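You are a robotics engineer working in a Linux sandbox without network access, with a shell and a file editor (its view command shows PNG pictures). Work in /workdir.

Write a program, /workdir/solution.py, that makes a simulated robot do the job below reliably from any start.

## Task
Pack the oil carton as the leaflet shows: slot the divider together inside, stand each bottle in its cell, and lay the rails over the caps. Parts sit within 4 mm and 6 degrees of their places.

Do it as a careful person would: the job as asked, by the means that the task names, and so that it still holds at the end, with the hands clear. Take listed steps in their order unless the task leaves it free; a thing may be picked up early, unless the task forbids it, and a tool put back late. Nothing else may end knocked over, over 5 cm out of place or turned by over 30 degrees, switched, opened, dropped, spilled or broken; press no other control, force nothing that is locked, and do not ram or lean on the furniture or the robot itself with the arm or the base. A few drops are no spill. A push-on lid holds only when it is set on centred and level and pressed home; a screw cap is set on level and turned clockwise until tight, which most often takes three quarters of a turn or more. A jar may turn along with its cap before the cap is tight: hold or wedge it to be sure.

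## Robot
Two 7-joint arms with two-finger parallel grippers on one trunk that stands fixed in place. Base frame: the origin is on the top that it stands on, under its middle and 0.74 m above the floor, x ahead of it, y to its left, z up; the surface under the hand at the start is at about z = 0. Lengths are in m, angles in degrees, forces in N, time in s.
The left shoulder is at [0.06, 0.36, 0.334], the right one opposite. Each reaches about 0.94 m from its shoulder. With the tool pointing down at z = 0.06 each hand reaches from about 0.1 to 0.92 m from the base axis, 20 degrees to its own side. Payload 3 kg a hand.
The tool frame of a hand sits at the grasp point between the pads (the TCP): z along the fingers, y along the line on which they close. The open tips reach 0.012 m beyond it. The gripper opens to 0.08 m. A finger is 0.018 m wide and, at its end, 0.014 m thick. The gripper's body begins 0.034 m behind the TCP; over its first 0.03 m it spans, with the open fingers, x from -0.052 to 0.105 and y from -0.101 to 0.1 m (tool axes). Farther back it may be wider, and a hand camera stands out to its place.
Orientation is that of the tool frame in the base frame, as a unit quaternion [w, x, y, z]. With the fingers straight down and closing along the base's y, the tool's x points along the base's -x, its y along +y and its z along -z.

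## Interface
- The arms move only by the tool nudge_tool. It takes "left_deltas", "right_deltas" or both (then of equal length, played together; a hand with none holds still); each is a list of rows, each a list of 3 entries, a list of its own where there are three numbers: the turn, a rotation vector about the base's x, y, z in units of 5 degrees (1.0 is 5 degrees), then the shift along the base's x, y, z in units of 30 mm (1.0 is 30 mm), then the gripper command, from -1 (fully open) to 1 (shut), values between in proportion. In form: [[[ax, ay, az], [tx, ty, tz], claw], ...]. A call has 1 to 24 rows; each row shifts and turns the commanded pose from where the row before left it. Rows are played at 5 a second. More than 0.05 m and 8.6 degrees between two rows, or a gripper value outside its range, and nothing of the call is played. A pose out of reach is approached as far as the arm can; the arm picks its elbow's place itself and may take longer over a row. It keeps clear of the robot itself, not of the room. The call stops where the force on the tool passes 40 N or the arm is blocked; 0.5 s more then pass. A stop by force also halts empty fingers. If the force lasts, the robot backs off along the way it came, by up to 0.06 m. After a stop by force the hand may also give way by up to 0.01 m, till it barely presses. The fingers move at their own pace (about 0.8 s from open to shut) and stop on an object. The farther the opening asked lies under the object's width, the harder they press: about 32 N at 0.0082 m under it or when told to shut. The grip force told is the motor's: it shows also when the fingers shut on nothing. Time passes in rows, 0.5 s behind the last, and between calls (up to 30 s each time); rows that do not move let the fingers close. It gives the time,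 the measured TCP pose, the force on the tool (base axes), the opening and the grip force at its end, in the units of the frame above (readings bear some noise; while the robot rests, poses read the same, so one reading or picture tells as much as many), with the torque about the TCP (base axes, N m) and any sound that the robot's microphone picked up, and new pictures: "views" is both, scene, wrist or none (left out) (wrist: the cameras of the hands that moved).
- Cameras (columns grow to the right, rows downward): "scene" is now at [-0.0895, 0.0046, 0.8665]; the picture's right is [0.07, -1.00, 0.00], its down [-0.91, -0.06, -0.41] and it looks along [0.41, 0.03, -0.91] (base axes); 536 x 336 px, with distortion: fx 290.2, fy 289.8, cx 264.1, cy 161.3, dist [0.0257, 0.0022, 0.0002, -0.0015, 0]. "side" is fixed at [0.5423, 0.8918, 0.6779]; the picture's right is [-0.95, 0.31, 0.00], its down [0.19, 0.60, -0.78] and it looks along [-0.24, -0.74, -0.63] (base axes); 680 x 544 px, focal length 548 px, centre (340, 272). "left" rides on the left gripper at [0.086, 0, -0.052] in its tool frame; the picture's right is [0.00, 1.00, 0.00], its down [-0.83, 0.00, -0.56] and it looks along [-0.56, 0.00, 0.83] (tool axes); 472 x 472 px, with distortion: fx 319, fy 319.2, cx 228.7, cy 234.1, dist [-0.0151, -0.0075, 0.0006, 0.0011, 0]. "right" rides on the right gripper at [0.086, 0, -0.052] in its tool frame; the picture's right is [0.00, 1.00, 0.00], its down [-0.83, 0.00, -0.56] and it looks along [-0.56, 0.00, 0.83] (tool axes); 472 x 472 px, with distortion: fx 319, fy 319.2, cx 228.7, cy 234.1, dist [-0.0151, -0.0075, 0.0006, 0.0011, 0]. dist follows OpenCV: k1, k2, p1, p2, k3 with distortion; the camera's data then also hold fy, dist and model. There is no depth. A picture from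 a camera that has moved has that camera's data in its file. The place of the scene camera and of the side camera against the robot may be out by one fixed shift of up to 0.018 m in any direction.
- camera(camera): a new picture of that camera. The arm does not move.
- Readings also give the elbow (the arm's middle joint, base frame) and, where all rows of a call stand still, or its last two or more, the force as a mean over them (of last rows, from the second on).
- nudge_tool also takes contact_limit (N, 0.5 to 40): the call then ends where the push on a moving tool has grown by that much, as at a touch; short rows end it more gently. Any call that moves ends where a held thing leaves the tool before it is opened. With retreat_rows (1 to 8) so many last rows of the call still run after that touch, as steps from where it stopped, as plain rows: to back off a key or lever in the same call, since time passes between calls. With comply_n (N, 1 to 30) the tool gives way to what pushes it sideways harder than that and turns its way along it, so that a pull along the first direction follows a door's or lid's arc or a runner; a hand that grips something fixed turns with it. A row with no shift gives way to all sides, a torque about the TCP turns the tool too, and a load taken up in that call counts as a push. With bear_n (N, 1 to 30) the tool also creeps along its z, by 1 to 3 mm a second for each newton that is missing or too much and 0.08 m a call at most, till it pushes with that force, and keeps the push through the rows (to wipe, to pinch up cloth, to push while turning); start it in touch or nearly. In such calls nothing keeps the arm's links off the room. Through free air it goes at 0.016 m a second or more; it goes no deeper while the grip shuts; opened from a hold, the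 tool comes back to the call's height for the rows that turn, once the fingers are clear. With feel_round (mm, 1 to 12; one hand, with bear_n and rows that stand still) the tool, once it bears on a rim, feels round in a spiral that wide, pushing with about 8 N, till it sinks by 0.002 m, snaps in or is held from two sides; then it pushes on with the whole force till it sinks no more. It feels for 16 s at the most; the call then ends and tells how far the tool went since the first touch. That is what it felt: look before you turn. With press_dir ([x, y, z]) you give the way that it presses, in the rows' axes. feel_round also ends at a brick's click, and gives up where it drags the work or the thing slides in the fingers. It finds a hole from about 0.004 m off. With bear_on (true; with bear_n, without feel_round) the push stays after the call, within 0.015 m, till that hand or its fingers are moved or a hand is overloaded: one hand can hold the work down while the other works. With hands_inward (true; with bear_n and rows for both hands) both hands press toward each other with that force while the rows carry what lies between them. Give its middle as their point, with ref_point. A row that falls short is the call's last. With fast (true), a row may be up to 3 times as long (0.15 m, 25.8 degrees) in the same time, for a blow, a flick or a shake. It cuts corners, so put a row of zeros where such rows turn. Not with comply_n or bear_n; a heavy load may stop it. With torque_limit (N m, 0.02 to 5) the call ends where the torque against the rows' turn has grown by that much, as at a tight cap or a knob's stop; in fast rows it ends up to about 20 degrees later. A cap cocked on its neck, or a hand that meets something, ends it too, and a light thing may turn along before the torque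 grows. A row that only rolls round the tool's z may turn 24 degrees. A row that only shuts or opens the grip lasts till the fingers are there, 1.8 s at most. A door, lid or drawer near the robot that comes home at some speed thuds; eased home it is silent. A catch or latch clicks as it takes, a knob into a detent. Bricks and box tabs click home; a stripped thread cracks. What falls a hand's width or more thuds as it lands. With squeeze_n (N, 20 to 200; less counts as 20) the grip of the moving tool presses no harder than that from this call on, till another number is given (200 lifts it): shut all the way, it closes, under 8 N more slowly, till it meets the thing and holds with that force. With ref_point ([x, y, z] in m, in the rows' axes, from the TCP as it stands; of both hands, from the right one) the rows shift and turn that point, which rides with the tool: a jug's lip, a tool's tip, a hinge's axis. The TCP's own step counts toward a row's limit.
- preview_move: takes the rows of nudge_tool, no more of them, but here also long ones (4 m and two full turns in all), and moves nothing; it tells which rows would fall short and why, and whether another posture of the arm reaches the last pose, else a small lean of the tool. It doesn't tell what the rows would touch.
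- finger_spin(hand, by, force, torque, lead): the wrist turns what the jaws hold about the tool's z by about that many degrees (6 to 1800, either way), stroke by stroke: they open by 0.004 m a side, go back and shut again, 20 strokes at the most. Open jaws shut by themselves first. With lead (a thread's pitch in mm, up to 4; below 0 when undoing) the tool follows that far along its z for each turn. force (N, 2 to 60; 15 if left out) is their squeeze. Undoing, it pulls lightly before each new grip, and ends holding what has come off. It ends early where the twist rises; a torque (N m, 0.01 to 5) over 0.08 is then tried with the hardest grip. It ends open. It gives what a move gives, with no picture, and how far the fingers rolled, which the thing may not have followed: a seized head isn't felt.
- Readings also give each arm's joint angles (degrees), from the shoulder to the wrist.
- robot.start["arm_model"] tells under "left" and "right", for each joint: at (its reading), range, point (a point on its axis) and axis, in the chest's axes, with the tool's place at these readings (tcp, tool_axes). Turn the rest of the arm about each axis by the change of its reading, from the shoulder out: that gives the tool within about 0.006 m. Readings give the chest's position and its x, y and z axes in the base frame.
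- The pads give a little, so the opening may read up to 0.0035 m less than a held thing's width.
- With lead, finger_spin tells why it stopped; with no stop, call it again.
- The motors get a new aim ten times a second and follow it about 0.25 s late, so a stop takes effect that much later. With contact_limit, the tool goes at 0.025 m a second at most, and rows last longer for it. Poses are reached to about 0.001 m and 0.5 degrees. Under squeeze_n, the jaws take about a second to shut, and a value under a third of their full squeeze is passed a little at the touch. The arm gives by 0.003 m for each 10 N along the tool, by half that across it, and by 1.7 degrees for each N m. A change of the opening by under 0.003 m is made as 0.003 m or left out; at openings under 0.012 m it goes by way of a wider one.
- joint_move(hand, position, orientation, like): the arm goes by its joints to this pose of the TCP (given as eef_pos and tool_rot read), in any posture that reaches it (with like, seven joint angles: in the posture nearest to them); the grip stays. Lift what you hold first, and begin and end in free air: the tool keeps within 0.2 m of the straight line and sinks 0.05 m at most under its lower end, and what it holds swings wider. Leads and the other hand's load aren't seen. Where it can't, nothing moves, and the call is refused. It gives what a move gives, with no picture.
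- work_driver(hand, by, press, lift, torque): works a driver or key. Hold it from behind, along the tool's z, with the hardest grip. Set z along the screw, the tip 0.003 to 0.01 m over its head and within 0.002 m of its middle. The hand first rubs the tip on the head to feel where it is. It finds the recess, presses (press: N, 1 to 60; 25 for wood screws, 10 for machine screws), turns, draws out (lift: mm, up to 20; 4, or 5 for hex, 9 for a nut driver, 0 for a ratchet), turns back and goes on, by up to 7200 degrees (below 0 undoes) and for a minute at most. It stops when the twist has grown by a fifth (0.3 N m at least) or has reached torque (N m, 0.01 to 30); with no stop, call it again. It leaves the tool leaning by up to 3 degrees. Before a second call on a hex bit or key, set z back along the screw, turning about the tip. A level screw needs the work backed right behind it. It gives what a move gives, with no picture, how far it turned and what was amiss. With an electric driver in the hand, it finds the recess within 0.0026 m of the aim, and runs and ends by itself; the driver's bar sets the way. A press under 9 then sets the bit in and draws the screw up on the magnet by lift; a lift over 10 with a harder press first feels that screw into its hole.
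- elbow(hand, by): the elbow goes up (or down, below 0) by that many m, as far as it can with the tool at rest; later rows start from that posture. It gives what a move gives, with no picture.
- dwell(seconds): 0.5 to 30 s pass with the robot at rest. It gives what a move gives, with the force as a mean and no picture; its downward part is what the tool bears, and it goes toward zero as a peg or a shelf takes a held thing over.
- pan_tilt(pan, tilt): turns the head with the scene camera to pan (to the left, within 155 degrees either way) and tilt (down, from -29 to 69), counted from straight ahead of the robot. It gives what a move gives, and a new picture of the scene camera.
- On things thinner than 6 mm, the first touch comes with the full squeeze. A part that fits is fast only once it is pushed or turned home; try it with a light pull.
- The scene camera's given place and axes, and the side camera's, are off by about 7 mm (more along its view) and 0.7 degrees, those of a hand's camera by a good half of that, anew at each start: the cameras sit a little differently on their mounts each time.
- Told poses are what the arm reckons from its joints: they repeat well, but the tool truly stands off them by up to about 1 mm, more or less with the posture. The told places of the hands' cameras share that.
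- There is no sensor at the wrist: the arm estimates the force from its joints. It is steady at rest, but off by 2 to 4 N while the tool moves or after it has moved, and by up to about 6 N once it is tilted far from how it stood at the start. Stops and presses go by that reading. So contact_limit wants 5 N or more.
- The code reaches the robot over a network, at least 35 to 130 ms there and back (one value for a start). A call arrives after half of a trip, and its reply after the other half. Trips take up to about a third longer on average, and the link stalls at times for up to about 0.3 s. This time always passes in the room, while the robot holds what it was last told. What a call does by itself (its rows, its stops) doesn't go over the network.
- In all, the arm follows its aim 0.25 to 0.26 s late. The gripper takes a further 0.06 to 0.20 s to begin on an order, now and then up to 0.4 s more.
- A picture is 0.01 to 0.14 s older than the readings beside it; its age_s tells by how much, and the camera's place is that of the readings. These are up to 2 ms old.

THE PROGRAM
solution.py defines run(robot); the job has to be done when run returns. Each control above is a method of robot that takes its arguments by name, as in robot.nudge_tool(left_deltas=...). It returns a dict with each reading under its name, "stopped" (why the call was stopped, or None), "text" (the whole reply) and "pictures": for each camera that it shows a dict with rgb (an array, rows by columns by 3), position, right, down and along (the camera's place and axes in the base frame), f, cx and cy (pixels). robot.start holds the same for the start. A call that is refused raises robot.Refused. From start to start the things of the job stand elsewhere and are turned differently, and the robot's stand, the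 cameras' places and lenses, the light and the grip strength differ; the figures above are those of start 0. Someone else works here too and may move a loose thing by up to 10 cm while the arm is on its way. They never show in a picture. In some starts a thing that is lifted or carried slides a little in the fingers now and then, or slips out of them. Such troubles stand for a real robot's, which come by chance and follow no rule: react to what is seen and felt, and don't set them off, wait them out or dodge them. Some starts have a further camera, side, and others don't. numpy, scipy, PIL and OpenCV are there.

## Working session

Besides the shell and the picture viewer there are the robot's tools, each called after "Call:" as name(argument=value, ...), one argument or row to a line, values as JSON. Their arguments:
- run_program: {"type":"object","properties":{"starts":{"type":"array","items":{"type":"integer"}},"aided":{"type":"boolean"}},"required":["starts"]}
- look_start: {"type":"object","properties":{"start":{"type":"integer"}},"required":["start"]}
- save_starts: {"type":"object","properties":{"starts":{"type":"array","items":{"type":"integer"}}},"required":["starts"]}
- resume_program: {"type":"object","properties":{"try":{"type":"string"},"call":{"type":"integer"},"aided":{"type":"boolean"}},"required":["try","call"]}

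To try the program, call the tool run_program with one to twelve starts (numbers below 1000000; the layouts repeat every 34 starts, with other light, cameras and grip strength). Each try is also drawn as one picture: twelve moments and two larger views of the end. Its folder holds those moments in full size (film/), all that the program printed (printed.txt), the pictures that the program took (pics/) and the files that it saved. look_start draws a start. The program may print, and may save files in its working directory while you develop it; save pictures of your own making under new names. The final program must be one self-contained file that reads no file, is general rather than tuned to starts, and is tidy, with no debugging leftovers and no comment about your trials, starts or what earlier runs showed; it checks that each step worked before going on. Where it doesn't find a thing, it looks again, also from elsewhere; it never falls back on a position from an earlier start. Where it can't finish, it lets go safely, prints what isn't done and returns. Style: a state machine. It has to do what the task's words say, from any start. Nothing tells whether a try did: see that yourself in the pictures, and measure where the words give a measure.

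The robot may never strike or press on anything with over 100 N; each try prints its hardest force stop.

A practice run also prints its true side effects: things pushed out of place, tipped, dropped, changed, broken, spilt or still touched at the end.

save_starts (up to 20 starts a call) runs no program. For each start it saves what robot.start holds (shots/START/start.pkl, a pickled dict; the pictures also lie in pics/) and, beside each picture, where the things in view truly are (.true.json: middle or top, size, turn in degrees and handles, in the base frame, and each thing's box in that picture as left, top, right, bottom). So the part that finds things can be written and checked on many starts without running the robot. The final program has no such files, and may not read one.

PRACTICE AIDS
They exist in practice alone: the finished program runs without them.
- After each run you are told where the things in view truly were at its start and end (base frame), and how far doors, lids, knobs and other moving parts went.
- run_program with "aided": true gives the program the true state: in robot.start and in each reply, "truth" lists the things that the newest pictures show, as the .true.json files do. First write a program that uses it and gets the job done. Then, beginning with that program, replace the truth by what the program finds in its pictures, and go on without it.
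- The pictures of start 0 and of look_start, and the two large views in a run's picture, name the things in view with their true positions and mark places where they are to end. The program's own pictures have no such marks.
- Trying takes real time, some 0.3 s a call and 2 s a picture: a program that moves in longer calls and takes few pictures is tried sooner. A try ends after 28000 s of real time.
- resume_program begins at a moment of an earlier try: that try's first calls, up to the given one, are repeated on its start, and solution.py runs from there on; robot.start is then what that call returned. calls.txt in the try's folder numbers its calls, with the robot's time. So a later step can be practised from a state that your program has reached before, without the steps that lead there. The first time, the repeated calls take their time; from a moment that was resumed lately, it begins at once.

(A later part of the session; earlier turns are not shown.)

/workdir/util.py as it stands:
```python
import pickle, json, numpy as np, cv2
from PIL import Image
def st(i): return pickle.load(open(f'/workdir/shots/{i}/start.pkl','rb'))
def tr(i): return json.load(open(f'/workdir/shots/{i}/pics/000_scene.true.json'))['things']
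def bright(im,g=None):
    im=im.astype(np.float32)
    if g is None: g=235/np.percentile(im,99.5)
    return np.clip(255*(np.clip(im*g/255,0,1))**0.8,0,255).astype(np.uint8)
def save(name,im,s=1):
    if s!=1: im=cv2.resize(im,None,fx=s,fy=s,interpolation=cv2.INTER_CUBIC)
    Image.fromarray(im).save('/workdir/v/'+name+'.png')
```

```bash
cd /workdir && cat src/h_job.py
```

```text
# ---------------------------------------------------------------- the job

class State(Enum):
    WAKE = auto()
    SURVEY = auto()
    CALIBRATE = auto()
    LOCATE = auto()
    CHOOSE = auto()
    APPROACH = auto()
    GRASP = auto()
    CARRY = auto()
    INSERT = auto()
    PUT_BACK = auto()
    SET_DOWN = auto()
    VERIFY = auto()
    INSPECT = auto()
    LOST = auto()
    FINISH = auto()
    STOP = auto()


SURVEY_POINTS = ((0.33, 0.55), (0.42, 0.27), (0.25, 0.02))
SURVEY_YAWS = (0, 0, 30, -30, 60, -60, 15, -15)
MOST_TRIES = 12
MOST_ATTEMPTS = 6
TOUCH = 10


class Job:
    def __init__(self, robot):
        self.arms = [Arm(robot, name) for name in HANDS]
        self.scene = Scene()
        self.crew = Crew(self.arms, self.scene)
        self.planner = Planner(self.arms, self.scene)
        self.move = None
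        self.overview = []
        self.calibrated = self.overlooked = self.inspected = False
        self.surveys = 0

    def run(self):
        state = State.WAKE
        while state is not State.STOP:
            if any(arm.lost_load() for arm in self.arms):
                state = State.LOST
            say('--', state.name)  #D
            state = getattr(self, state.name.lower())()

    # -------- states that find things

    def wake(self):
        for arm in self.arms:
            x, y, z = arm.tool[:3, 3]
            arm.slide(pose((min(x, max(x - 0.06, 0.5)), y, max(z, 0.4)), arm.tool[:3, :3]), step=0.04, opening=FULL_OPENING)
        return State.SURVEY

    def survey(self):
        """Takes pictures of the whole table, from other sides each time that it has not led to a packed part."""
        if self.surveys == len(SURVEY_YAWS):
            return State.FINISH
        yaws = SURVEY_YAWS[self.surveys] + np.array((0, -15, 15, -30, 30) if self.surveys else (0,))
        self.surveys += 1
        self.overview = []
        for arm in self.arms[::-1]:
            views = [self.crew.look_at(arm, (x, arm.side * y, 0), 0.55, yaws) for x, y in SURVEY_POINTS[::-arm.side]]
            views = [view for view in views if view is not None]
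            if views and not self.calibrated:
                middle = min(views, key=lambda view: abs(view.camera[1, 3]))
                arm.eye.white = np.median(middle.raw[100:320].reshape(-1, 3), axis=0)
                calibrate_on_pads(arm.eye, views)
            self.overview += views
        if not self.overview:
            return State.SURVEY
        scene, carton = self.scene, find_carton(self.overview, Plan(*TABLE, 0.005))
        if not self.calibrated:
            scene.leaflet = find_leaflet(self.overview)
        say('find_carton', None if carton is None else (carton.x * MM, round(carton.support, 2)))  #D
        if carton is None or carton.support < 0.45:
            return State.SURVEY
        scene.move_carton(carton.x)
        return State.LOCATE if self.calibrated else State.CALIBRATE

    def calibrate(self):
        scene = self.scene
        for arm in self.arms[::-1]:
            views = [self.crew.look_at(arm, (*scene.carton[:2], 0.03), 0.3, -arm.side * np.arange(first, first + 61, 20))
                     for first in (110, -20)]
            views = [view for view in views if view is not None]
            views += [view for view in self.overview if view.eye is arm.eye and view.sees(scene.carton_hull()).all()]
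            fit = calibrate_on_carton(arm.eye, views, scene.carton) if views else None
            if fit: say('calib', arm.name, len(views), fit.x[:3] * 1000, fit.x[3:6], fit.x[6:9] * MM, round(fit.support, 2))  #D
            if fit is None or fit.support < 0.6:
                return State.SURVEY
            scene.carton = fit.x[6:9]
        self.calibrated = True
        return State.LOCATE

    def locate(self):
        """Finds the loose parts in the survey's pictures."""
        scene, views = self.scene, self.overview
        known = [scene.carton_hull()] + scene.packed_hulls()
        parts = [Part(colour, frame) for colour, frame in find_bottles(views, Plan(*TABLE, 0.002)) if not scene.in_carton(frame)]
        parts += [Part("rail", frame) for frame in find_rails(views, Plan(*TABLE, 0.003), known)]
        for part, old in itertools.product(parts, scene.loose):
            if part.kind == old.kind and np.linalg.norm(part.frame[:3, 3] - old.frame[:3, 3]) < 0.02:
                part.failures, part.set_aside = old.failures, old.set_aside
        scene.loose = parts + [part for part in scene.loose if part.slot is not None]
        if scene.racked and not self.locate_rack(known + [part_hull(part.kind, part.frame) for part in parts]):
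            return State.SURVEY
        scene.loose += [Part(RACK_ORDER[i], rack_frame(scene.rack, i), i) for i in scene.racked]
        say('survey', scene.carton * MM, scene.rack * MM, scene.leaflet, ''.join(sorted(p.kind[0] for p in scene.loose)))  #D
        keep('scene', scene)  #D
        return State.CARRY if any(arm.load for arm in self.arms) else State.CHOOSE

    def locate_rack(self, known):
        scene = self.scene
        untouched = len(scene.racked) == len(RACK_ORDER)
        spot = find_rack(self.overview, Plan(*TABLE, 0.005), known) if untouched else scene.rack
        for distance, reach, turn_reach in ((0.27, 0.04, 14), (0.36, 0.12, 35)) if spot is not None else ():
            view = self.crew.look_with(self.arms, (*spot[:2], 0.05), distance, range(0, 360, 15))
            if view is not None:
                found, score = fit_rack(view.without(known), spot, scene.racked, reach, turn_reach)
                say('rack', found * MM, score)  #D
                if score > 0.5:
                    scene.rack = found
                    return True
        return False

    def confirm_carton(self, arm, view):
        """Trims the carton's spot by a close view; tells whether that view leaves no doubt of it."""
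        scene = self.scene
        view = view.without(scene.packed_hulls() + arm.load_hulls())
        near = fit_carton([view], scene.carton, (3, 2, 2), (0.0007, 0.0007, 0.4))
        far = fit_carton([view], scene.carton, (16, 10, 5, 3, 2))
        if self.overlooked:
            agrees = near.support > 0.5
        else:
            agrees = near.support > max(0.7, far.support - 0.04) and far.sigma[:2].max() < 0.001
        say('carton', agrees, (near.x - scene.carton) * MM, round(near.support, 2), (far.x - scene.carton) * MM, round(far.support, 2), far.sigma * MM)  #D
        if agrees:
            scene.carton = near.x
        return agrees

    def overlook(self, arms):
        """Finds the carton anew from straight above it; gives that view, or None."""
        scene = self.scene
        view = self.crew.look_with(arms, (*scene.carton[:2], CARTON[2]), 0.26, scene.carton[2] + np.arange(0, 360, 30))
        fit = view and find_carton([view], Plan.around(scene.carton, 0.3, 0.005))
        say('overlook', fit and ((fit.x - scene.carton) * MM, round(fit.support, 2)))  #D
        if fit is None or fit.support < 0.5:
            return None
        scene.move_carton(fit.x)
        scene.move_carton(fit_carton([view.without(scene.packed_hulls())], scene.carton, (3, 2, 2)).x)
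        self.overlooked = True
        return view

    # -------- states that fetch one part

    def choose(self):
        scene = self.scene
        slot = next((slot for slot in scene.slots if not slot.filled), None)
        if not self.inspected and (slot is None or slot.kind == "rail" and not scene.packed(("rail",))):
            return State.INSPECT
        if slot is None or slot.tries == MOST_TRIES:
            return State.FINISH
        parts = ([part for part in scene.loose if part.slot is slot]
                 or [part for part in scene.loose if part.kind == slot.kind and part.slot is None])
        self.move = self.planner.plan(slot, parts) if parts else None
        if self.move is None:
            say('NO PLAN', slot.kind, len(parts))  #D
            return State.SURVEY
        m = self.move; say('plan', m.part.kind, m.arm.name, round(m.cost, 1), 'hold', m.pick.hold, m.part.frame[:2, 3] * 1000, m.pick.joints.round(), 'slot' if m.slot else m.goal[:2, 3])  #D
        slot.tries, self.overlooked = slot.tries + 1, False
        return State.APPROACH

    def approach(self):
        """Goes over the part and down to it, measuring it on the way."""
        arm, part, pick = self.move.arm, self.move.part, self.move.pick
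        how = handling(part.kind)
        grip = inverse(part.frame) @ pick.frame @ how.holds[pick.hold][0]
        part.failures += 1
        if not (self.crew.go(arm, pick.joints) and arm.can_slide(part.frame @ grip)):
            return State.CHOOSE
        hover = arm.tool[2, 3]
        for close in (False, True):
            arrived = not close or arm.slide(shifted(part.frame @ grip, 0.035 * UP), opening=max(how.opening, 0.04))
            frame = sight(arm.look(), part, close) if arrived else None
            if frame is None:
                arm.rise_to(hover, FULL_OPENING)
                if part.slot is not None:
                    self.scene.take(part)
                return State.SURVEY
            pick.frame, part.frame = frame @ inverse(part.frame) @ pick.frame, frame
        return State.GRASP

    def grasp(self):
        arm, part, pick = self.move.arm, self.move.part, self.move.pick
        how = handling(part.kind)
        hold = how.holds[pick.hold][0]
        goal = pick.frame @ hold
        hover = goal[2, 3] + how.hover - pick.frame[2, 3]
        arm.slide(shifted(goal, 0.025 * UP), opening=how.opening)
        if arm.slide(goal, step=0.008, contact_limit=TOUCH):
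            arm.grip(0.0, squeeze_n=how.squeeze)
        say('grip', (inverse(goal) @ arm.tool)[:3, 3] * 1000, arm.opening)  #D
        if not how.width[0] < arm.opening < how.width[1]:
            arm.grip(how.opening)
            arm.rise_to(hover)
            arm.grip(FULL_OPENING)
            return State.SURVEY
        view = arm.look()
        x, _, z = (inverse(view.tool) @ pick.frame)[:3, 3]
        in_hand = pose((x, 0, z), hold[:3, :3].T)
        arm.load = Load(part, in_hand, view, in_hand)
        self.scene.take(part)
        arm.rise_to(hover)
        return State.CARRY

    def carry(self):
        """Takes the held part over its goal, by choice with the camera over the carton."""
        move, arm, kind = self.move, self.move.arm, self.move.part.kind
        how = handling(kind)
        if move.slot is not None:
            move.goal = self.scene.frame_of(move.slot)
        hold = inverse(arm.load.in_hand)
        inward = (*self.scene.carton[:2], 0) - move.goal[:3, 3] if move.slot is not None else np.zeros(3)
        for swings in SWINGS:
            places = options(self.planner.space(arm), kind, move.goal, [hold], how.release, how.drops, swings)
            places.sort(key=lambda place: place.cost + travel(arm.joints, place.joints) - 12 * inward @ place.frame[:3, 0])
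            for place in places[:12:1 + len(places) // 8]:
                if self.crew.go(arm, place.joints) and arm.can_slide(shifted(place.frame, place.drop * UP) @ hold):
                    move.place = place
                    return State.SET_DOWN if move.slot is None else State.INSERT
                if arm.lost_load():
                    return State.LOST
        return State.PUT_BACK

    # -------- states that leave one part

    def insert(self):
        move, arm, load, kind = self.move, self.move.arm, self.move.arm.load, self.move.part.kind
        move.attempts += 1
        if move.attempts > MOST_ATTEMPTS:
            return State.PUT_BACK
        view, planned = arm.look(), arm.tool @ load.in_hand
        load.measure(view)
        if not self.confirm_carton(arm, view):
            return State.CARRY if self.overlook([arm]) else State.SURVEY
        if np.abs(arm.tool @ load.in_hand - planned).max() > 0.06:
            return State.CARRY
        seat = self.scene.frame_of(move.slot) @ inverse(move.goal) @ move.place.frame
        hold, hover, self.overlooked = inverse(load.in_hand), arm.tool[2, 3], False
        above, *steps = [seat @ frame @ hold for frame in entry(kind, move.attempts)]
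        if (arm.slide(above) and (not steps or arm.slide(*steps, step=0.004, contact_limit=TOUCH))
                and not arm.lost_load()):
            self.lower(arm, shifted(seat, move.place.drop * UP))
        if arm.lost_load():
            return State.LOST
        if kind not in COLOURS:
            load.measure(arm.look())
        error = inverse(seat) @ arm.tool @ load.in_hand
        say('at seat', error[:3, 3] * 1000, turn_vector(error[:3, :3]))  #D
        if apply(error, part_points(kind))[:, 2].max() > part_size(kind)[2] + handling(kind).engaged:
            arm.rise_to(hover)
            return State.INSERT
        move.part.frame, move.part.slot = seat, move.slot
        self.release(arm, hover)
        return State.VERIFY

    @staticmethod
    def lower(arm, frame):
        """Lowers the held part to the frame; after a touch it tries once more, a little more firmly."""
        for limit in (TOUCH, 1.5 * TOUCH):
            if arm.slide(frame @ inverse(arm.load.in_hand), step=0.01, contact_limit=limit) or arm.lost_load():
                break
            if (arm.tool @ arm.load.in_hand)[2, 3] - frame[2, 3] > handling(arm.load.part.kind).engaged:
                break

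    @staticmethod
    def release(arm, hover):
        how, arm.load = handling(arm.load.part.kind), None
        arm.grip(how.release)
        arm.slide(shifted(arm.tool, 0.035 * UP))
        arm.rise_to(hover, FULL_OPENING)

    def put_back(self):
        """Gives up this grip: the part goes back to where it came from, or to a free place."""
        move, part = self.move, self.move.part
        frames = [] if move.slot is None or part.slot is not None else [part.frame]
        if part.kind not in STRIP_LENGTH:
            frames += self.planner.spare_frames(part)
        frames = [frame for frame in frames if not any(np.allclose(frame, goal) for goal in move.tried)]
        if not frames:
            return State.FINISH
        move.slot, move.goal = None, frames[0]
        move.tried.append(frames[0])
        return State.CARRY

    def set_down(self):
        move, arm, part = self.move, self.move.arm, self.move.part
        hover = arm.tool[2, 3]
        arm.load.measure(arm.look())
        arm.slide(shifted(move.place.frame, 0.1 * UP) @ inverse(arm.load.in_hand))
        self.lower(arm, shifted(move.place.frame, move.place.drop * UP))
        if arm.lost_load():
            return State.LOST
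        if (arm.tool @ arm.load.in_hand)[2, 3] - move.goal[2, 3] > 0.012:
            arm.rise_to(hover)
            return State.PUT_BACK
        self.release(arm, hover)
        part.frame, part.slot, part.failures, part.set_aside = move.place.frame, None, 0, True
        self.scene.leave(part)
        return State.CHOOSE

    # -------- states that check the work

    def check(self, view, part):
        """Marks the part's slot as filled if the view shows it seated; a badly seated part counts as loose."""
        seat = part.frame
        part.frame = sight(view, part)
        part.slot.filled = part.frame is not None and is_seated(part.kind, part.frame, seat)
        if part.frame is not None and not part.slot.filled:
            say('BADLY SEATED')  #D
            self.scene.loose.append(part)
        return part.slot.filled

    def verify(self):
        arm, part = self.move.arm, self.move.part
        view, in_carton = arm.look(), inverse(spot_pose(self.scene.carton)) @ part.frame
        if not self.confirm_carton(arm, view):
            self.overlook([arm])
        part.frame = spot_pose(self.scene.carton) @ in_carton
        if self.check(view, part):
            self.surveys, self.inspected = 0, False
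        return State.CHOOSE if part.frame is not None else State.SURVEY

    def inspect(self):
        """Checks the top layer as a whole: the bottles before the rails go on, and the rails at the end."""
        scene = self.scene
        view = self.overlook(self.arms)
        if view is None:
            return State.SURVEY
        for slot in scene.packed(("rail",)) or scene.packed(COLOURS):
            part = Part(slot.kind, scene.frame_of(slot), slot=slot)
            if view.sees(part_hull(part.kind, part.frame)).mean() > 0.6:
                self.check(view, part)
        self.inspected = True
        return State.CHOOSE

    def lost(self):
        """The part has left the fingers: the hand goes up, and the part is looked for."""
        arm = self.move.arm
        say('LOST', arm.load.part.kind, arm.tool[:3, 3] * 1000, arm.opening)  #D
        arm.look()  #D
        arm.load = None
        arm.rise_to(0.22)
        arm.grip(FULL_OPENING)
        arm.look()  #D
        return State.SURVEY

    def finish(self):
        for arm in self.arms:
            if arm.load is not None:
                height = apply(arm.tool, arm.load.points())[:, 2].min()
                arm.slide(shifted(arm.tool, -height * UP), step=0.01, contact_limit=TOUCH)
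                self.release(arm, 0.25)
        for arm in sorted(self.arms, key=lambda arm: arm.tool[2, 3]):
            self.crew.park(arm)
        missing = [slot.kind for slot in self.scene.slots if not slot.filled]
        print("Not packed: " + ", ".join(missing) if missing else "The carton is packed.")
        return State.STOP


def run(robot):
    return dev_run(robot)  #D
    Job(robot).run()
```

```bash
cd /workdir && cat src/f_scene.py src/g_crew.py
```

```text
# ---------------------------------------------------------------- what is known of the table

@dataclass(eq=False)
class Slot:
    """A place in the carton, given in the carton's frame."""
    kind: str
    frame: np.ndarray
    filled: bool = False
    tries: int = 0


@dataclass(eq=False)
class Part:
    """A part that is not packed yet. Its frame lies under its middle, x along its length.

    slot is given for a part that sits badly in that slot.
    """
    kind: str
    frame: np.ndarray
    rack_index: int = None
    slot: Slot = None
    failures: int = 0
    set_aside: bool = False


def leaflet_slots():
    """The places of all parts, in the leaflet's order."""
    def slot(kind, x, y, z=CARTON_FLOOR, yaw=0):
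        return Slot(kind, spot_pose((x * CELL_PITCH, y * CELL_PITCH, yaw), z))
    rail_z = CARTON_FLOOR + BOTTLE_HEIGHT + RAIL_WALL - RAIL[2]
    return ([slot("long", 0, y) for y in (-0.5, 0.5)]
            + [slot("short", x, 0, yaw=90) for x in (0, -1, 1)]
            + [slot("blue", x, y) for x in (-1.5, 1.5) for y in (-1, 1)]
            + [slot("green", x, y) for x in (-0.5, 0.5) for y in (-1, 1)]
            + [slot("orange", x, 0) for x in (-1.5, -0.5, 0.5, 1.5)]
            + [slot("rail", 0, y, rail_z) for y in (0, -1, 1)])


def part_size(kind):
    if kind in COLOURS:
        return np.array([2 * BOTTLE_RADIUS, 2 * BOTTLE_RADIUS, BOTTLE_HEIGHT])
    return RAIL if kind == "rail" else np.array([STRIP_LENGTH[kind], STRIP_THICKNESS, STRIP_HEIGHT])


def part_blocks(kind, frame):
    if kind in COLOURS:
        return [standing(frame, (2 * radius, 2 * radius, height), rounded=True, margin=0.002)
                for radius, height in ((BOTTLE_RADIUS, BOTTLE_SHOULDER + 0.007), (CAP_RADIUS, BOTTLE_HEIGHT))]
    return [standing(frame, part_size(kind), margin=0.002)]


def part_points(kind):
    if kind in COLOURS:
        return bottle_hull()[::2]
    length, width, height = part_size(kind)
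    return lattice(np.linspace(-length / 2, length / 2, 9), (-width / 2, width / 2), (0, height))


def part_hull(kind, frame):
    return apply(frame, part_points(kind))


class Scene:
    def __init__(self):
        self.carton = self.rack = self.leaflet = None
        self.racked = list(range(len(RACK_ORDER)))
        self.loose = []
        self.slots = leaflet_slots()

    def frame_of(self, slot):
        return spot_pose(self.carton) @ slot.frame

    def move_carton(self, spot):
        """Takes the carton's new spot; it looks the same after half a turn, so its ends are kept."""
        yaw = spot[2] if self.carton is None else self.carton[2] + wrap(spot[2] - self.carton[2], 180)
        self.carton = np.r_[spot[:2], yaw]

    def carton_hull(self):
        return apply(spot_pose(self.carton), box_corners(CARTON))

    def in_carton(self, frame):
        return (np.abs((inverse(spot_pose(self.carton)) @ frame)[:2, 3]) < CARTON[:2] / 2).all()

    def packed(self, kinds):
        return [slot for slot in self.slots if slot.filled and slot.kind in kinds]

    def packed_hulls(self):
        """Hulls of the packed parts that stand out over the carton's rim."""
        cap = np.vstack([ring(CAP_RADIUS, BOTTLE_HEIGHT), ring(CAP_RADIUS, CARTON[2] - CARTON_FLOOR)])
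        return ([apply(self.frame_of(slot), cap) for slot in self.packed(COLOURS)]
                + [part_hull("rail", self.frame_of(slot)) for slot in self.packed(("rail",))])

    def take(self, part):
        self.loose.remove(part)
        self.racked = [i for i in self.racked if i != part.rack_index]

    def leave(self, part):
        self.loose.append(part)
        if part.rack_index is not None:
            self.racked.append(part.rack_index)

    def blocks(self, without=None):
        if self.leaflet is None:
            blocks = [standing(pose((0.35, 0, 0)), (0.7, 1.8, 0.1)), standing(pose((0.66, 0, 0)), (0.2, 1.8, 0.27))]
        else:
            blocks = [standing(leaflet_frame(self.leaflet), (*LEAFLET, 0.06), (LEAFLET[0] / 2, 0, -0.06), margin=0.012)]
        if self.carton is not None:
            frame, (length, width, height) = spot_pose(self.carton), CARTON
            for side in (-1, 1):
                blocks += [standing(frame, (0.012, width, height), (side * (length / 2 - 0.006), 0, 0)),
                           standing(frame, (length, 0.012, height), (0, side * (width / 2 - 0.006), 0))]
        if self.rack is not None:
            blocks.append(standing(spot_pose(self.rack), RACK))
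        for part in self.loose:
            if part is not without:
                blocks += part_blocks(part.kind, part.frame)
        for slot in self.slots:
            if slot.filled:
                blocks += part_blocks(slot.kind, self.frame_of(slot))
        return blocks

    def free_frames(self, part):
        """Frames on the table at which the part would lie well clear of everything, the roomiest first."""
        blocks = FIXED_BLOCKS[1:] + self.blocks(part) + [standing(spot_pose(self.carton), CARTON)]
        yaws = (0,) if part.kind in COLOURS else range(0, 180, 30)
        frames = np.array([spot_pose(spot) for spot in lattice(np.arange(0.2, 0.56, 0.025), np.arange(-0.6, 0.61, 0.025), yaws)])
        points = part_points(part.kind)[::2] @ frames[:, :3, :3].swapaxes(1, 2) + frames[:, None, :3, 3]
        gaps = np.min([block.distance(points.reshape(-1, 3)).reshape(len(frames), -1).min(1) for block in blocks], axis=0)
        return [frames[i] for i in np.argsort(-gaps) if gaps[i] > 0.025]


# ---------------------------------------------------------------- choosing grips

@dataclass
class Handling:
    """How one kind of part is handled."""
    holds: list         # (pose of the tool in the part's frame, cost)
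    turns: tuple        # yaws under which the part looks the same
    drops: tuple        # heights over its seat at which it may be let go
    hover: float        # height of its foot while it is carried
    opening: float      # opening to take it
    release: float      # opening to let it go
    width: tuple        # range of the opening while it is held
    engaged: float      # height over its seat under which it finds its own way down
    squeeze: float = 200


def handling(kind):
    if kind in COLOURS:
        tilts = ((10, 0), (0, 0.1), (20, 0.6), (30, 2), (-12, 2), (45, 5), (60, 7), (-25, 5), (-40, 7))
        holds = [(tool_pose((0, 0, 0.087), 0, tilt), cost) for tilt, cost in tilts]
        return Handling(holds, tuple(range(0, 360, 15)), (0.0008,), 0.118, 0.042, 0.031, (0.015, 0.025), 0.02)
    if kind == "rail":
        tilts = ((10, 0), (0, 0.3), (20, 0.8), (30, 2), (-12, 3))
        holds = [(tool_pose((-along, 0, RAIL[2] - 0.0008), 0, tilt), cost + 40 * abs(along - 0.015))
                 for tilt, cost in tilts for along in (0.015, 0.035, 0.055, 0.075, -0.02, -0.05, -0.075)]
        return Handling(holds, (0, 180), (0.0008,), 0.16, 0.042, 0.039, (0.026, 0.034), 0.005, 20)
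    tilts = ((15, 0), (8, 0.6), (0, 1.2), (24, 1.5), (33, 3))
    holds = [(tool_pose((0, 0, STRIP_HEIGHT - depth), 0, tilt), cost + extra)
             for tilt, cost in tilts for depth, extra in ((0.003, 0), (0.0, 0.4))]
    return Handling(holds, (0, 180), (0.001, 0.005, 0.01), 0.118, 0.022, 0.014, (0.0008, 0.005), 0.03)


@dataclass
class Option:
    """A way to stand over a part or a place: the part's frame, the hold, and the posture at hover height."""
    cost: float
    frame: np.ndarray
    hold: int
    joints: np.ndarray
    drop: float


@dataclass
class Move:
    """One part's way to a slot of the carton or, without a slot, to a free frame on the table."""
    cost: float
    arm: Arm
    part: Part
    pick: Option
    goal: np.ndarray
    slot: Slot = None
    place: Option = None
    attempts: int = 0
    tried: list = field(default_factory=list)


SWINGS = ((0.0,), (-45.0, 45.0), (-80.0, 80.0))
EASY_COST = 8.0
DETOUR_COST = 4.0


def options(space, kind, frame, holds, opening, drops=(0.0,), swings=(0.0,)):
    """All ways in which the arm can take or leave a part at the frame, the cheapest first."""
    how = handling(kind)
    combos = list(itertools.product(range(len(holds)), how.turns, drops))
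    frames = np.array([frame @ spot_pose((0, 0, yaw)) for _, yaw, _ in combos])
    low = np.array([shifted(f, drop * UP) @ holds[i] for f, (i, _, drop) in zip(frames, combos)])
    high = np.array([shifted(f, (how.hover - f[2, 3]) * UP) @ holds[i] for f, (i, _, _) in zip(frames, combos)])
    costs, joints = space.rate((low, high), (hand_points(opening), hand_points(FULL_OPENING)), swings)
    found = [Option(cost + 80 * drop, f, i, q, drop) for cost, f, (i, _, drop), q in zip(costs, frames, combos, joints)
             if np.isfinite(cost)]
    return sorted(found, key=lambda option: option.cost)


def travel(start, goal):
    return np.abs(np.subtract(goal, start)).max(-1) / 100


def cheapest(moves):
    return min((move for move in moves if move is not None), key=lambda move: move.cost, default=None)


class Planner:
    """Chooses the part, the arm, the grip and the posture for each move."""

    def __init__(self, arms, scene):
        self.arms, self.scene = arms, scene

    def space(self, arm, without=None):
        """The arm's room while the other arm is parked."""
        other = self.arms[arm is self.arms[0]]
        return Space(arm, other.chain, other.parked, self.scene.blocks(without))

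    def moves(self, arm, part, goals, swings):
        how = handling(part.kind)
        holds, space = [hold for hold, _ in how.holds], self.space(arm, part)
        picks = options(space, part.kind, part.frame, holds, how.opening, swings=swings)[:60]
        used = sorted({pick.hold for pick in picks})
        for goal in goals if picks else ():
            places = options(space, part.kind, goal, [holds[i] for i in used], how.release, how.drops, swings)
            for pick in picks:
                rest = [place.cost + travel(pick.joints, place.joints) for place in places if used[place.hold] == pick.hold]
                if rest:
                    cost = pick.cost + how.holds[pick.hold][1] + min(rest) + 0.7 * travel(arm.joints, pick.joints)
                    yield Move(cost + 2 * part.failures, arm, part, pick, goal)

    def best_move(self, parts, goals):
        """The cheapest move of one of the parts to one of the goals, or None."""
        best = None
        for swings in SWINGS:
            best = cheapest([best] + [move for arm in self.arms for part in parts for move in self.moves(arm, part, goals, swings)])
            if best is not None and best.cost < EASY_COST:
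                break
        return best

    def spare_frames(self, part, away_from=()):
        """A few free frames from which the part could easily be taken to a slot of its kind."""
        slot = next(slot for slot in self.scene.slots if slot.kind == part.kind and not slot.filled)
        tried, good = [], []
        for frame in self.scene.free_frames(part):
            out = [np.linalg.norm(frame[:2, 3] - arm.chain.shoulder[:2]) for arm in self.arms]
            crowded = any(np.linalg.norm(frame[:2, 3] - other[:2, 3]) < 0.22 for other in away_from)
            if 0.33 < min(out) < 0.55 and not crowded and all(np.abs(frame - other).max() > 0.09 for other in tried):
                tried.append(frame)
                move = cheapest(move for arm in self.arms for move in
                                self.moves(arm, Part(part.kind, frame), [self.scene.frame_of(slot)], SWINGS[0]))
                if move is not None:
                    good.append((move.cost, frame))
                if len(tried) == 16:
                    break
        return [frame for _, frame in sorted(good, key=lambda item: item[0])[:6]]

    def plan(self, slot, parts):
        """The next move towards filling the slot: straight there, by way of the table, or out of a neighbour's way."""
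        direct = self.best_move(parts, [self.scene.frame_of(slot)])
        if direct is not None:
            direct.slot = slot
        movable = [part for part in parts if part.kind not in STRIP_LENGTH and (direct is None or not part.set_aside)]
        if not movable or direct is not None and direct.cost < EASY_COST + DETOUR_COST:
            return direct or self.clear_around(parts)
        detour = self.best_move(movable, self.spare_frames(movable[0]))
        if detour is not None:
            detour.cost += DETOUR_COST
        return cheapest([direct, detour]) or self.clear_around(parts)

    def clear_around(self, parts):
        """A move that takes the nearest loose neighbour of the parts out of their way, or None."""
        def distance(other):
            return min(np.linalg.norm(other.frame[:2, 3] - part.frame[:2, 3]) for part in parts)

        frames = [part.frame for part in parts] + [spot_pose(self.scene.carton)]
        for other in sorted(self.scene.loose, key=distance):
            if 0 < distance(other) < 0.25 and other.kind not in STRIP_LENGTH and other.slot is None and not other.set_aside:
                move = self.best_move([other], self.spare_frames(other, frames))
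                if move is not None:
                    return move
        return None



# ---------------------------------------------------------------- moving about

class Crew:
    """Moves the arms about the scene, one at a time, and takes pictures with them."""

    def __init__(self, arms, scene):
        self.arms, self.scene = arms, scene

    def other(self, arm):
        return self.arms[arm is self.arms[0]]

    def space(self, arm):
        return Space(arm, self.other(arm).chain, self.other(arm).joints, self.scene.blocks())

    @staticmethod
    def carried(arm):
        points = hand_points(arm.opening)
        return points if arm.load is None else np.vstack([points, arm.load.points()])

    def travel(self, arm, joints):
        """Moves an arm to a posture by a clear way; tells whether it got there."""
        if np.abs(joints - arm.joints).max() < 1:
            return True
        way = self.space(arm).route(joints, self.carried(arm))
        if way is None or len(way) > 1: say('route', arm.name, None if way is None else len(way), arm.joints, joints)  #D
        return way is not None and all(arm.swing(posture) and not arm.lost_load() for posture in way)

    def park(self, arm):
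        if np.abs(arm.joints - arm.parked).max() > 15 and not self.travel(arm, arm.parked):
            arm.rise_to(0.36)
            self.travel(arm, arm.parked)

    def go(self, arm, joints):
        self.park(self.other(arm))
        return self.travel(arm, joints)

    def look_at(self, arm, target, distance, yaws):
        """A picture of the target from the handiest of the given directions, or None."""
        self.park(self.other(arm))
        mount = camera_mount(arm.eye.error)
        ways = list(itertools.product(yaws, (34, 25, 15, 5)))
        goals = np.array([tool_pose(target, yaw, tilt) @ pose(-mount[:3, 3] - distance * mount[:3, 2]) for yaw, tilt in ways])
        costs, joints = self.space(arm).rate((goals,), (self.carried(arm),))
        costs += travel(arm.joints, joints) + [0.08 * (34 - tilt) for _, tilt in ways]
        for i in np.argsort(costs)[:4]:
            if np.isfinite(costs[i]) and self.travel(arm, joints[i]):
                return arm.look().without(arm.load_hulls())
        return None

    def look_with(self, arms, target, distance, yaws):
        """A picture of the target by one of the arms, by choice the one on its side; or None."""
        views = (self.look_at(arm, target, distance, yaws) for arm in sorted(arms, key=lambda arm: -arm.side * target[1]))
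        return next((view for view in views if view is not None), None)


# ---------------------------------------------------------------- measuring parts close by

@dataclass
class Load:
    """A held part, its frame in the tool, and the picture and the frame from when it was gripped."""
    part: Part
    in_hand: np.ndarray
    reference: View
    gripped: np.ndarray

    def points(self):
        return apply(self.in_hand, part_points(self.part.kind))

    def fits(self, opening):
        low, high = handling(self.part.kind).width
        return low < opening < high

    def change(self, view, spread):
        """The held bottle's or rail's frame by comparing fits to the view and to the reference, and the fit's support."""
        before, _ = fit_held(self.reference, self.part.kind, self.gripped, spread)
        now, support = fit_held(view, self.part.kind, self.in_hand, spread)
        return now @ inverse(before) @ self.gripped, support

    def measure(self, view):
        """Finds how the part now sits between the pads. Changes within the fit's noise are ignored."""
        kind = self.part.kind
        if kind in STRIP_LENGTH:
            found, score = track_strip(self.reference, self.gripped, view, kind, self.in_hand)
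        else:
            found, score = self.change(view, SWUNG if kind == "rail" else SLID)
            shifts = np.abs(part_hull(kind, inverse(self.gripped) @ found) - part_points(kind)).max(0)
            say('shifts', shifts * 1000, round(score, 2))  #D
            if score > 0.55 and (shifts < (0.0015, 0.0015, 0.0015 if kind == "rail" else 0.003)).all():
                found = self.gripped
            elif kind == "rail":
                found, score = self.change(view, SLID)
        change = inverse(self.gripped) @ found  #D
        say('held', round(score, 2), change[:3, 3] * 1000, turn_vector(change[:3, :3]), round(view.opening * 1000, 1))  #D
        if score > 0.55:
            self.in_hand = found


def sight(view, part, close=True):
    """The part's frame as the view shows it near where it is expected, or None."""
    if part.kind not in STRIP_LENGTH:
        spread = STANDING if part.kind in COLOURS else LYING if part.slot is None else PERCHED
        fits = [fit_part([view], part.kind, part.frame, spread, radii) for radii in ((4, 2, 2), (14, 8, 4, 2, 2))]
        frame, score = max(((fit.x, fit.support) for fit in fits), key=lambda found: found[1])
    elif part.slot is None:
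        frame, score = fit_strip(view, part.kind, part.frame, (0.003 if close else 0.011, 0.005, 0, 0, 1.5))
    else:
        frame, score = fit_strip(view, part.kind, part.frame, (0.002, 0.002, 0.004, 2, 0))
        if score < 0.7:
            frame, score = fit_strip(view, part.kind, shifted(part.frame, 0.02 * UP), (0.006, 0.003, 0.04, 16, 0))
    change = inverse(part.frame) @ frame  #D
    say('sight', part.kind, round(score, 2), change[:3, 3] * 1000, turn_vector(change[:3, :3]))  #D
    return frame if score > 0.55 else None


def is_seated(kind, frame, seat):
    """Tells whether a part at the frame sits in its seat. Strips are held sideways by their grooves."""
    error = inverse(seat) @ frame
    if kind in COLOURS:
        return np.linalg.norm(error[:2, 3]) < 0.003
    rise = (part_hull(kind, error) - part_points(kind))[:, 2].max()
    if kind in STRIP_LENGTH:
        return rise < 0.003
    return rise < 0.005 and np.linalg.norm(error[:2, 3]) < 0.003 and abs(pose_spot(error)[2]) < 2


# ---------------------------------------------------------------- ways into the carton

def strip_entry(kind):
    """Frames of a strip over its seat: one corner dips into its groove first, then the other."""
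    half, rim = STRIP_LENGTH[kind] / 2, CARTON[2] - CARTON_FLOOR

    def leaning(outward, height, rise):
        return pose((-half - outward, 0, rim + height), turn([0, -np.degrees(rise / half / 2), 0])) @ pose((half, 0, 0))

    dipped, touching, level = leaning(-0.0017, -0.003, 0.007), leaning(0.001, -0.003, 0.007), leaning(0.001, -0.003, 0)
    return [leaning(-0.0017, 0.006, 0.007), dipped, dipped, touching, touching, level, level,
            leaning(0.0003, -0.005, 0), leaning(0.0002, -0.014, 0)]


def rail_entry(side):
    """Frames of a rail over its seat: one wall dips beside the caps and lines them up, then the other follows."""
    wall, caps = side * (RAIL[1] / 2 - RAIL_WALL), RAIL[2] - RAIL_WALL

    def leaning(outward, height, roll):
        return pose((0, wall + side * outward, caps + height), turn([-side * roll, 0, 0])) @ pose((0, -wall, 0))

    dipped, touching, level = leaning(0.003, -0.003, 12), leaning(-0.001, -0.003, 12), leaning(-0.001, -0.003, 0)
    return [leaning(0.003, 0.006, 12), dipped, dipped, touching, touching, level, level, leaning(0, -0.007, 0)]


def entry(kind, attempt):
    """Frames, relative to the seat, through which a part goes in. The first is still clear of everything."""
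    if kind in COLOURS:
        return [pose((0, 0, 0.1))]
    return rail_entry(1 if attempt % 2 else -1) if kind == "rail" else strip_entry(kind)
```

```bash
cd /workdir && cat src/d_arm.py; cat src/devhook.py 2>/dev/null || cat devhook.py; cat ev.py dev.py
```

```text
# ---------------------------------------------------------------- the arms

class Chain:
    """Kinematics of one arm, for many postures at once."""

    EASY = np.array([0, 0, 0, 120, 0, 70, -45.0])
    STIFFNESS = np.array([0.3, 0.3, 1.0, 0.0, 0.5, 0.2, 0.02]) / 60 ** 2

    def __init__(self, start, hand):
        model = start["arm_model"][hand]
        chest = pose(start["chest position"], np.array(start["chest axes"]).T)
        self.at = np.array(model["at"])
        self.low, self.high = np.array(model["range"]).T
        self.points = apply(chest, model["point"])
        self.axes = unit(np.array(model["axis"])) @ chest[:3, :3].T
        self.tool = chest @ pose(model["tcp"], Rotation.from_matrix(np.array(model["tool_axes"]).T).as_matrix())
        self.shoulder = self.points[0]
        self.cross = np.cross(np.eye(3), self.axes[:, None])

    def forward(self, joints):
        """Tool poses, and a point on and the direction of every joint's axis."""
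        angles = np.radians(np.atleast_2d(joints) - self.at)[..., None, None]
        turns = np.eye(3) + np.sin(angles) * self.cross + (1 - np.cos(angles)) * (self.cross @ self.cross)
        link = np.tile(np.eye(4), (len(turns), 1, 1))
        points, axes = np.zeros((2, len(turns), 7, 3))
        for i in range(7):
            points[:, i] = link[:, :3, :3] @ self.points[i] + link[:, :3, 3]
            axes[:, i] = link[:, :3, :3] @ self.axes[i]
            link[:, :3, :3] = link[:, :3, :3] @ turns[:, i]
            link[:, :3, 3] = points[:, i] - link[:, :3, :3] @ self.points[i]
        return link @ self.tool, points, axes

    def overrun(self, joints, margin):
        return np.maximum(0, joints - self.high + margin) - np.maximum(0, self.low + margin - joints)

    def strain(self, joints):
        """Cost of a posture: far from the easy one, or near the joints' limits."""
        return (self.STIFFNESS * (joints - self.EASY) ** 2 + (self.overrun(joints, 15) / 10) ** 2).sum(-1)

    def solve(self, goals, seed=None, swing=0.0):
        """Postures for the goal poses, and whether they reach them. swing leans the elbow sideways."""
        wanted = self.EASY + (0, 0, swing, 0, 0, 0, 0)
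        if seed is None:
            seed = np.tile(wanted, (len(goals), 1))
            wrist = goals[:, :3, 3] - 0.21 * goals[:, :3, 2] - self.shoulder
            bearing = -np.degrees(np.arctan2(wrist[:, 1], wrist[:, 0]))
            yaw = np.degrees(np.arctan2(-goals[:, 0, 1], goals[:, 1, 1]))
            seed[:, 0], seed[:, 6] = bearing - swing, wrap(yaw + bearing - wanted[6]) + wanted[6]
        joints, miss = np.array(seed, float), np.zeros(len(goals))
        busy = np.arange(len(goals))
        for _ in range(40):
            q = joints[busy]
            tools, points, axes = self.forward(q)
            twist = Rotation.from_matrix(goals[busy, :3, :3] @ tools[:, :3, :3].swapaxes(1, 2)).as_rotvec()
            error = np.c_[goals[busy, :3, 3] - tools[:, :3, 3], 0.3 * twist]
            slopes = np.radians(np.concatenate([np.cross(axes, tools[:, None, :3, 3] - points), 0.3 * axes], 2))
            over = self.overrun(q, 12)
            weights = self.STIFFNESS + 0.02 * (over != 0) + 3e-4
            pull = 1e6 * slopes @ error[..., None] - (self.STIFFNESS * (q - wanted) + 0.02 * over)[..., None]
            step = np.linalg.solve(1e6 * slopes @ slopes.swapaxes(1, 2) + weights[..., None] * np.eye(7), pull)[..., 0]
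            size = np.abs(step).max(1)
            joints[busy] += step * np.minimum(1, 15 / np.maximum(size, 1e-9))[:, None]
            miss[busy] = np.linalg.norm(error, axis=1)
            busy = busy[size > 0.1]
            if not len(busy):
                break
        return joints, (miss < 0.002) & ~self.overrun(joints, 2).any(1)

    def balls(self, joints):
        """Tool poses, and balls (centres, radii) that cover the shoulder and the links."""
        tools, points, axes = self.forward(joints)
        shoulder, elbow, wrist = points[:, 1], points[:, 3], points[:, 4]
        forearm = wrist + axes[:, 4] * ((elbow - wrist) * axes[:, 4]).sum(1, keepdims=True)
        balls = [(shoulder + k * axes[:, 1], 0.068) for k in (-0.06, 0.06)]
        balls += [(shoulder + k * (points[:, 2] - shoulder), 0.065) for k in (0.3, 0.55, 0.8)]
        balls += [(elbow + k * axes[:, 3], 0.068) for k in (-0.045, 0.045)]
        balls += [(forearm + k * (wrist - forearm), 0.063) for k in (0.2, 0.4, 0.6, 0.8)]
        balls += [(wrist + k * axes[:, 5], 0.06) for k in (-0.06, 0.0, 0.06)]
        balls += [(tools[:, :3, 3] - k * tools[:, :3, 2], 0.05) for k in (0.15, 0.2, 0.25)]
        return tools, np.stack([centre for centre, _ in balls], 1), np.array([radius for _, radius in balls])


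class Arm:
    """One arm with its gripper and camera."""

    def __init__(self, robot, name):
        self.robot, self.name = robot, name
        self.side = 1 if name == "left" else -1
        self.chain = Chain(robot.start, name)
        self.eye = Eye()
        self.camera_offsets = []
        self.barred = []
        self.parked = self.chain.solve(tool_pose((0.27, self.side * 0.64, 0.42), self.side * 20)[None])[0][0]
        self.claw = -1.0
        self.load = None
        self.read(robot.start)

    def read(self, reply):
        w, x, y, z = reply[f"{self.name}_tool_rot"]
        self.tool = pose(reply[f"{self.name}_eef_pos"], Rotation.from_quat([x, y, z, w]).as_matrix())
        self.joints = np.array(reply[f"{self.name}_joint angles"])
        self.opening = reply[f"{self.name}_opening"]
        self.stopped = reply.get("stopped")

    def is_at(self, goal, within=0.004):
        return (np.linalg.norm(goal[:3, 3] - self.tool[:3, 3]) < within
                and np.linalg.norm(turn_vector(goal[:3, :3] @ self.tool[:3, :3].T)) < 2)

    def lost_load(self):
        return self.load is not None and not self.load.fits(self.opening)

    def load_hulls(self):
        return [] if self.load is None else [apply(self.tool, self.load.points())]

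    def play(self, rows, **options):
        for first in range(0, len(rows), 24):
            self.read(self.robot.nudge_tool(**{f"{self.name}_deltas": rows[first:first + 24]}, **options))
            if self.stopped:
                break

    def rows(self, goals, step):
        rows = []
        for start, goal in zip((self.tool,) + goals, goals):
            shift, twist = goal[:3, 3] - start[:3, 3], turn_vector(goal[:3, :3] @ start[:3, :3].T)
            count = int(max(np.linalg.norm(shift) / step, np.linalg.norm(twist) / 6)) + 1
            rows += [[(twist / count / 5).tolist(), (shift / count / 0.03).tolist(), self.claw]] * count
        return rows

    def can_slide(self, goal):
        """Tells whether the arm can go straight to the goal; if not, its present posture is barred."""
        reply = self.robot.preview_move(**{f"{self.name}_deltas": self.rows((goal,), 0.02)})
        if reply.get(f"{self.name} hand would fall short"):
            self.barred.append(self.joints)
            return False
        return True

    def slide(self, *goals, step=0.025, opening=None, **options):
        """Moves along straight lines through the goal poses; tells whether the last was reached."""
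        if opening is not None:
            self.claw = 1 - 2 * opening / FULL_OPENING
        self.play(self.rows(goals, step), **options)
        return not self.stopped and self.is_at(goals[-1])

    def rise_to(self, z, opening=None):
        return self.slide(shifted(self.tool, max(0.0, z - self.tool[2, 3]) * UP), opening=opening)

    def grip(self, opening, **options):
        self.claw = 1 - 2 * opening / FULL_OPENING
        self.play([[[0.0] * 3, [0.0] * 3, self.claw]] * 2, **options)

    def swing(self, joints):
        """Goes by the joints to a posture; tells whether its pose was reached."""
        goal = self.chain.forward(joints)[0][0]
        x, y, z, w = Rotation.from_matrix(goal[:3, :3]).as_quat().tolist()
        try:
            self.read(self.robot.joint_move(hand=self.name, position=goal[:3, 3].tolist(),
                                            orientation=[w, x, y, z], like=joints.tolist()))
        except self.robot.Refused:
            self.barred.append(joints)
            return False
        return self.is_at(goal, 0.008)

    def look(self):
        return logged(self, self._look())  #D
    def _look(self):  #D
        """A new picture. The camera's told pose is a second reading of the tool's; the two are averaged."""
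        picture = self.robot.camera(camera=self.name)["pictures"][self.name]
        axes = Rotation.from_matrix(np.c_[picture["right"], picture["down"], picture["along"]]).as_matrix()
        told = pose(picture["position"], axes) @ inverse(camera_mount(np.zeros(6)))
        self.camera_offsets.append(told[:3, 3] - self.tool[:3, 3])
        shift = self.camera_offsets[-1] - np.mean(self.camera_offsets, axis=0)
        twist = turn_vector(told[:3, :3] @ self.tool[:3, :3].T)
        self.tool = pose(self.tool[:3, 3] + shift / 2, turn(twist / 2) @ self.tool[:3, :3])
        return View(picture, self.eye, self.tool, self.opening)


import pickle, time, traceback, copy
np.set_printoptions(precision=2, suppress=True, linewidth=220)
MM = np.array([1000, 1000, 1])
DEV = {'views': [], 'keep': {}, 'job': None, 'calls': 0, 'out': None, 'last': None, 'state': ''}
def say(*a):
    if a[0] == '--':
        DEV['state'] = a[1]
        if a[1] in ('GRASP', 'RELEASE', 'VERIFY', 'APPROACH', 'CARRY'): return
    print('#%d v%d' % (DEV['calls'], len(DEV['views']) - 1), *[round(float(x), 4) if isinstance(x, (float, np.floating)) else x for x in a], file=DEV['out'], flush=True)
def keep(name, x):
    if isinstance(x, Scene): x = dict(carton=x.carton, rack=x.rack, leaflet=x.leaflet, loose=[(p.kind, p.frame.copy()) for p in x.loose])
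    DEV['keep'].setdefault(name, []).append(copy.deepcopy(x))
def logged(arm, view):
    j = DEV['job']; m = j.move
    DEV['views'].append(dict(hand=arm.name, call=DEV['calls'], tool=view.tool, opening=view.opening, state=DEV['state'], kind=m.part.kind if m else None,
        in_hand=None if arm.load is None else arm.load.in_hand.copy(), carton=None if j.scene.carton is None else j.scene.carton.copy(), slot=None if m is None or m.slot is None else j.scene.slots.index(m.slot),
        filled=[s.filled for s in j.scene.slots], truth=DEV['last'].get('truth'), pic={k: v for k, v in DEV['last']['pictures'][arm.name].items() if k != 'rgb'}))
    return view
class Spy:
    def __init__(s, robot): s.r = robot; s.start = robot.start; s.Refused = robot.Refused; s.log = []
    def __getattr__(s, name):
        def call(**k):
            DEV['calls'] += 1
            try: reply = getattr(s.r, name)(**k)
            except s.r.Refused as e:
                say('REFUSED', name, str(e)[:150]); raise
            DEV['last'] = reply
            s.log.append((DEV['calls'], name, k, {a: b for a, b in reply.items() if a not in ('pictures', 'text')}))
            odd = {a: b for a, b in reply.items() if b is not None and not (a in ('text', 'pictures', 'time', 'truth', 'taken') or 'joints allow' in a or 'so far' in a or 'every row' in a or a.startswith(('left_', 'right_', 'chest', 'head')))}
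            if odd: say('NOTE', name, str(odd)[:230])
            return reply
        return call
def dev_run(robot):
    DEV['out'] = open('out.txt', 'w'); spy = Spy(robot); t = time.process_time()
    DEV['job'] = job = Job(spy)
    try: job.run()
    except BaseException: say('CRASH', traceback.format_exc()); print('CRASH')
    say('END cpu', round(time.process_time() - t), 'time', [l[3].get('time') for l in spy.log if l[3].get('time')][-1:])
    pickle.dump(dict(views=DEV['views'], keep=DEV['keep'], log=spy.log, eyes={a.name: (a.eye.error, a.eye.white) for a in job.arms}), open('dev.pkl', 'wb'))
# compact event list of a run: python ev.py RUN [START...]
import sys,glob,re
for f in sorted(glob.glob('/workdir/runs/%03d_start*/out.txt'%int(sys.argv[1]))):
    s=f.split('start')[1].split('/')[0]
    if sys.argv[2:] and s not in sys.argv[2:]: continue
    out=[]; kind=''; prev=''
    for l in open(f):
        w=l.split(); tag=w[1] if len(w)>1 else ''; t=' '.join(w[2:]); e=None
        nums=[float(x) for x in re.findall(r'-?\d+\.\d*',t)]
        if t.startswith('plan'): kind=w[3]; e=('aside:'+kind) if not t.endswith('slot') else None
        elif t.startswith('held') and (nums[0]<0.7 or max(map(abs,nums[1:7]))>1.2): e='held:%s%s'%(kind,[nums[0],nums[1],nums[3],nums[5]])
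        elif t.startswith('sight') and (nums[0]<0.6 or max(map(abs,nums[1:3]))>4): e='sight:%s%s'%(w[3],nums[:3])
        elif t.startswith('NOTE') and 'stopped' in t: e='stop(%s %s)'%(kind,'touch' if 'as much as was asked' in t else t[5:110])
        elif t.startswith('route') and 'None' in t: e='noroute'
        elif t.startswith(('LOST','BADLY','NO PLAN','REFUSED','CRASH')): e=t[:70]+(' '+kind if 'BADLY' in t else '')
        elif t in ('-- SURVEY','-- PUT_BACK') and tag!='v-1': e=t[3:]
        elif t.startswith('survey') and not any('survey' in o for o in out): e='survey:'+w[-1]
        if e and e!=prev: out.append(tag+':'+e)
        if e: prev=e
    print(s,' '.join(out)[:int(1500 if not sys.argv[2:] else 5000)]); print()
import glob, sys, pickle, numpy as np, cv2
from util import st,tr,bright,save
np.set_printoptions(precision=2,suppress=True,linewidth=200)
exec(compile(''.join(open(f).read() for f in sorted(glob.glob('/workdir/src/*.py'))),'built','exec'))
open('/workdir/built','w').write(''.join(open(f).read() for f in sorted(glob.glob('/workdir/src/*.py'))))
S=(35,37,38,40,43,45,46,58,62,63,66,67)
def qR(q): return Rotation.from_quat([q[1],q[2],q[3],q[0]]).as_matrix()
try: EY=pickle.load(open('/workdir/eyes.pkl','rb'))
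except Exception: EY={}
def load(run,cal=True):
    L=pickle.load(open(run+'/log.pkl','rb')); eyes={h:Eye() for h in HANDS}; V={h:{} for h in HANDS}
    for h in HANDS:
        if cal and (run,h) in EY: eyes[h].error,eyes[h].white=EY[run,h]
    for n,h,r,l in L:
        V[h][n]=View(r['pictures'][h],eyes[h],pose(l[h+'_eef_pos'],qR(l[h+'_tool_rot'])),l[h+'_opening'])
        if n=='s1': eyes[h].white=np.median(r['pictures'][h]['rgb'][60:300].reshape(-1,3),0)
    return V,eyes
def truth(s,name): return [np.r_[t['centre'][:2],t.get('yaw',0)] for t in tr(s%34) if name in t['name']]
def draw(view,pts,im=None,k=2,col=(255,0,0)):
    if im is None: im=cv2.resize(bright(view.raw),None,fx=k,fy=k,interpolation=cv2.INTER_CUBIC)
    for p in view.project(np.array(pts)): cv2.circle(im,tuple(np.int32(np.round((p+.5)*k-.5))),1,col,-1)
    return im
MM=np.array([1000,1000,1])
from PIL import Image
def run_of(n,s=None):
    return sorted(glob.glob('/workdir/runs/%03d_start%s'%(n,'*' if s is None else s)))[0]
def load2(n,s=None):
    run=run_of(n,s); D=pickle.load(open(run+'/dev.pkl','rb')); eyes={h:Eye(*D['eyes'][h]) for h in HANDS}
    files=sorted((f for f in glob.glob(run+'/pics/*.png') if '/000_' not in f and f.endswith(('left.png','right.png'))),key=lambda f:int(f.split('/')[-1].split('_')[0]))
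    files=files[len(files)-len(D['views']):]
    class Lazy:
        def __len__(_): return len(D['views'])
        def __getitem__(_,i):
            m=D['views'][i]; pic=dict(m['pic']); pic['rgb']=np.array(Image.open(files[i]).convert('RGB'))
            v=View(pic,eyes[m['hand']],m['tool'],m['opening']); v.m=m; return v
    return Lazy(),D
def tile(ims,n=3):
    ims=list(ims); h=max(i.shape[0] for i in ims); w=max(i.shape[1] for i in ims)
    ims=[np.pad(i,((0,h-i.shape[0]),(0,w-i.shape[1]),(0,0))) for i in ims]
    while len(ims)%n: ims.append(np.zeros_like(ims[0]))
    return np.vstack([np.hstack(ims[i:i+n]) for i in range(0,len(ims),n)])
def tlist(m,name=''):
    t=m['truth']; t=t['things'] if isinstance(t,dict) else t
    return [x for x in t or [] if name in x['name']]
def rim(spot,n=40,inset=0,z=None):
    c=np.array([(1,1),(-1,1),(-1,-1),(1,-1)])*(CARTON[:2]/2-inset); z=CARTON[2] if z is None else z
    return apply(spot_pose(spot),segments([((*a,z),(*b,z)) for a,b in zip(c,np.roll(c,-1,0))],0.012)[0])
```

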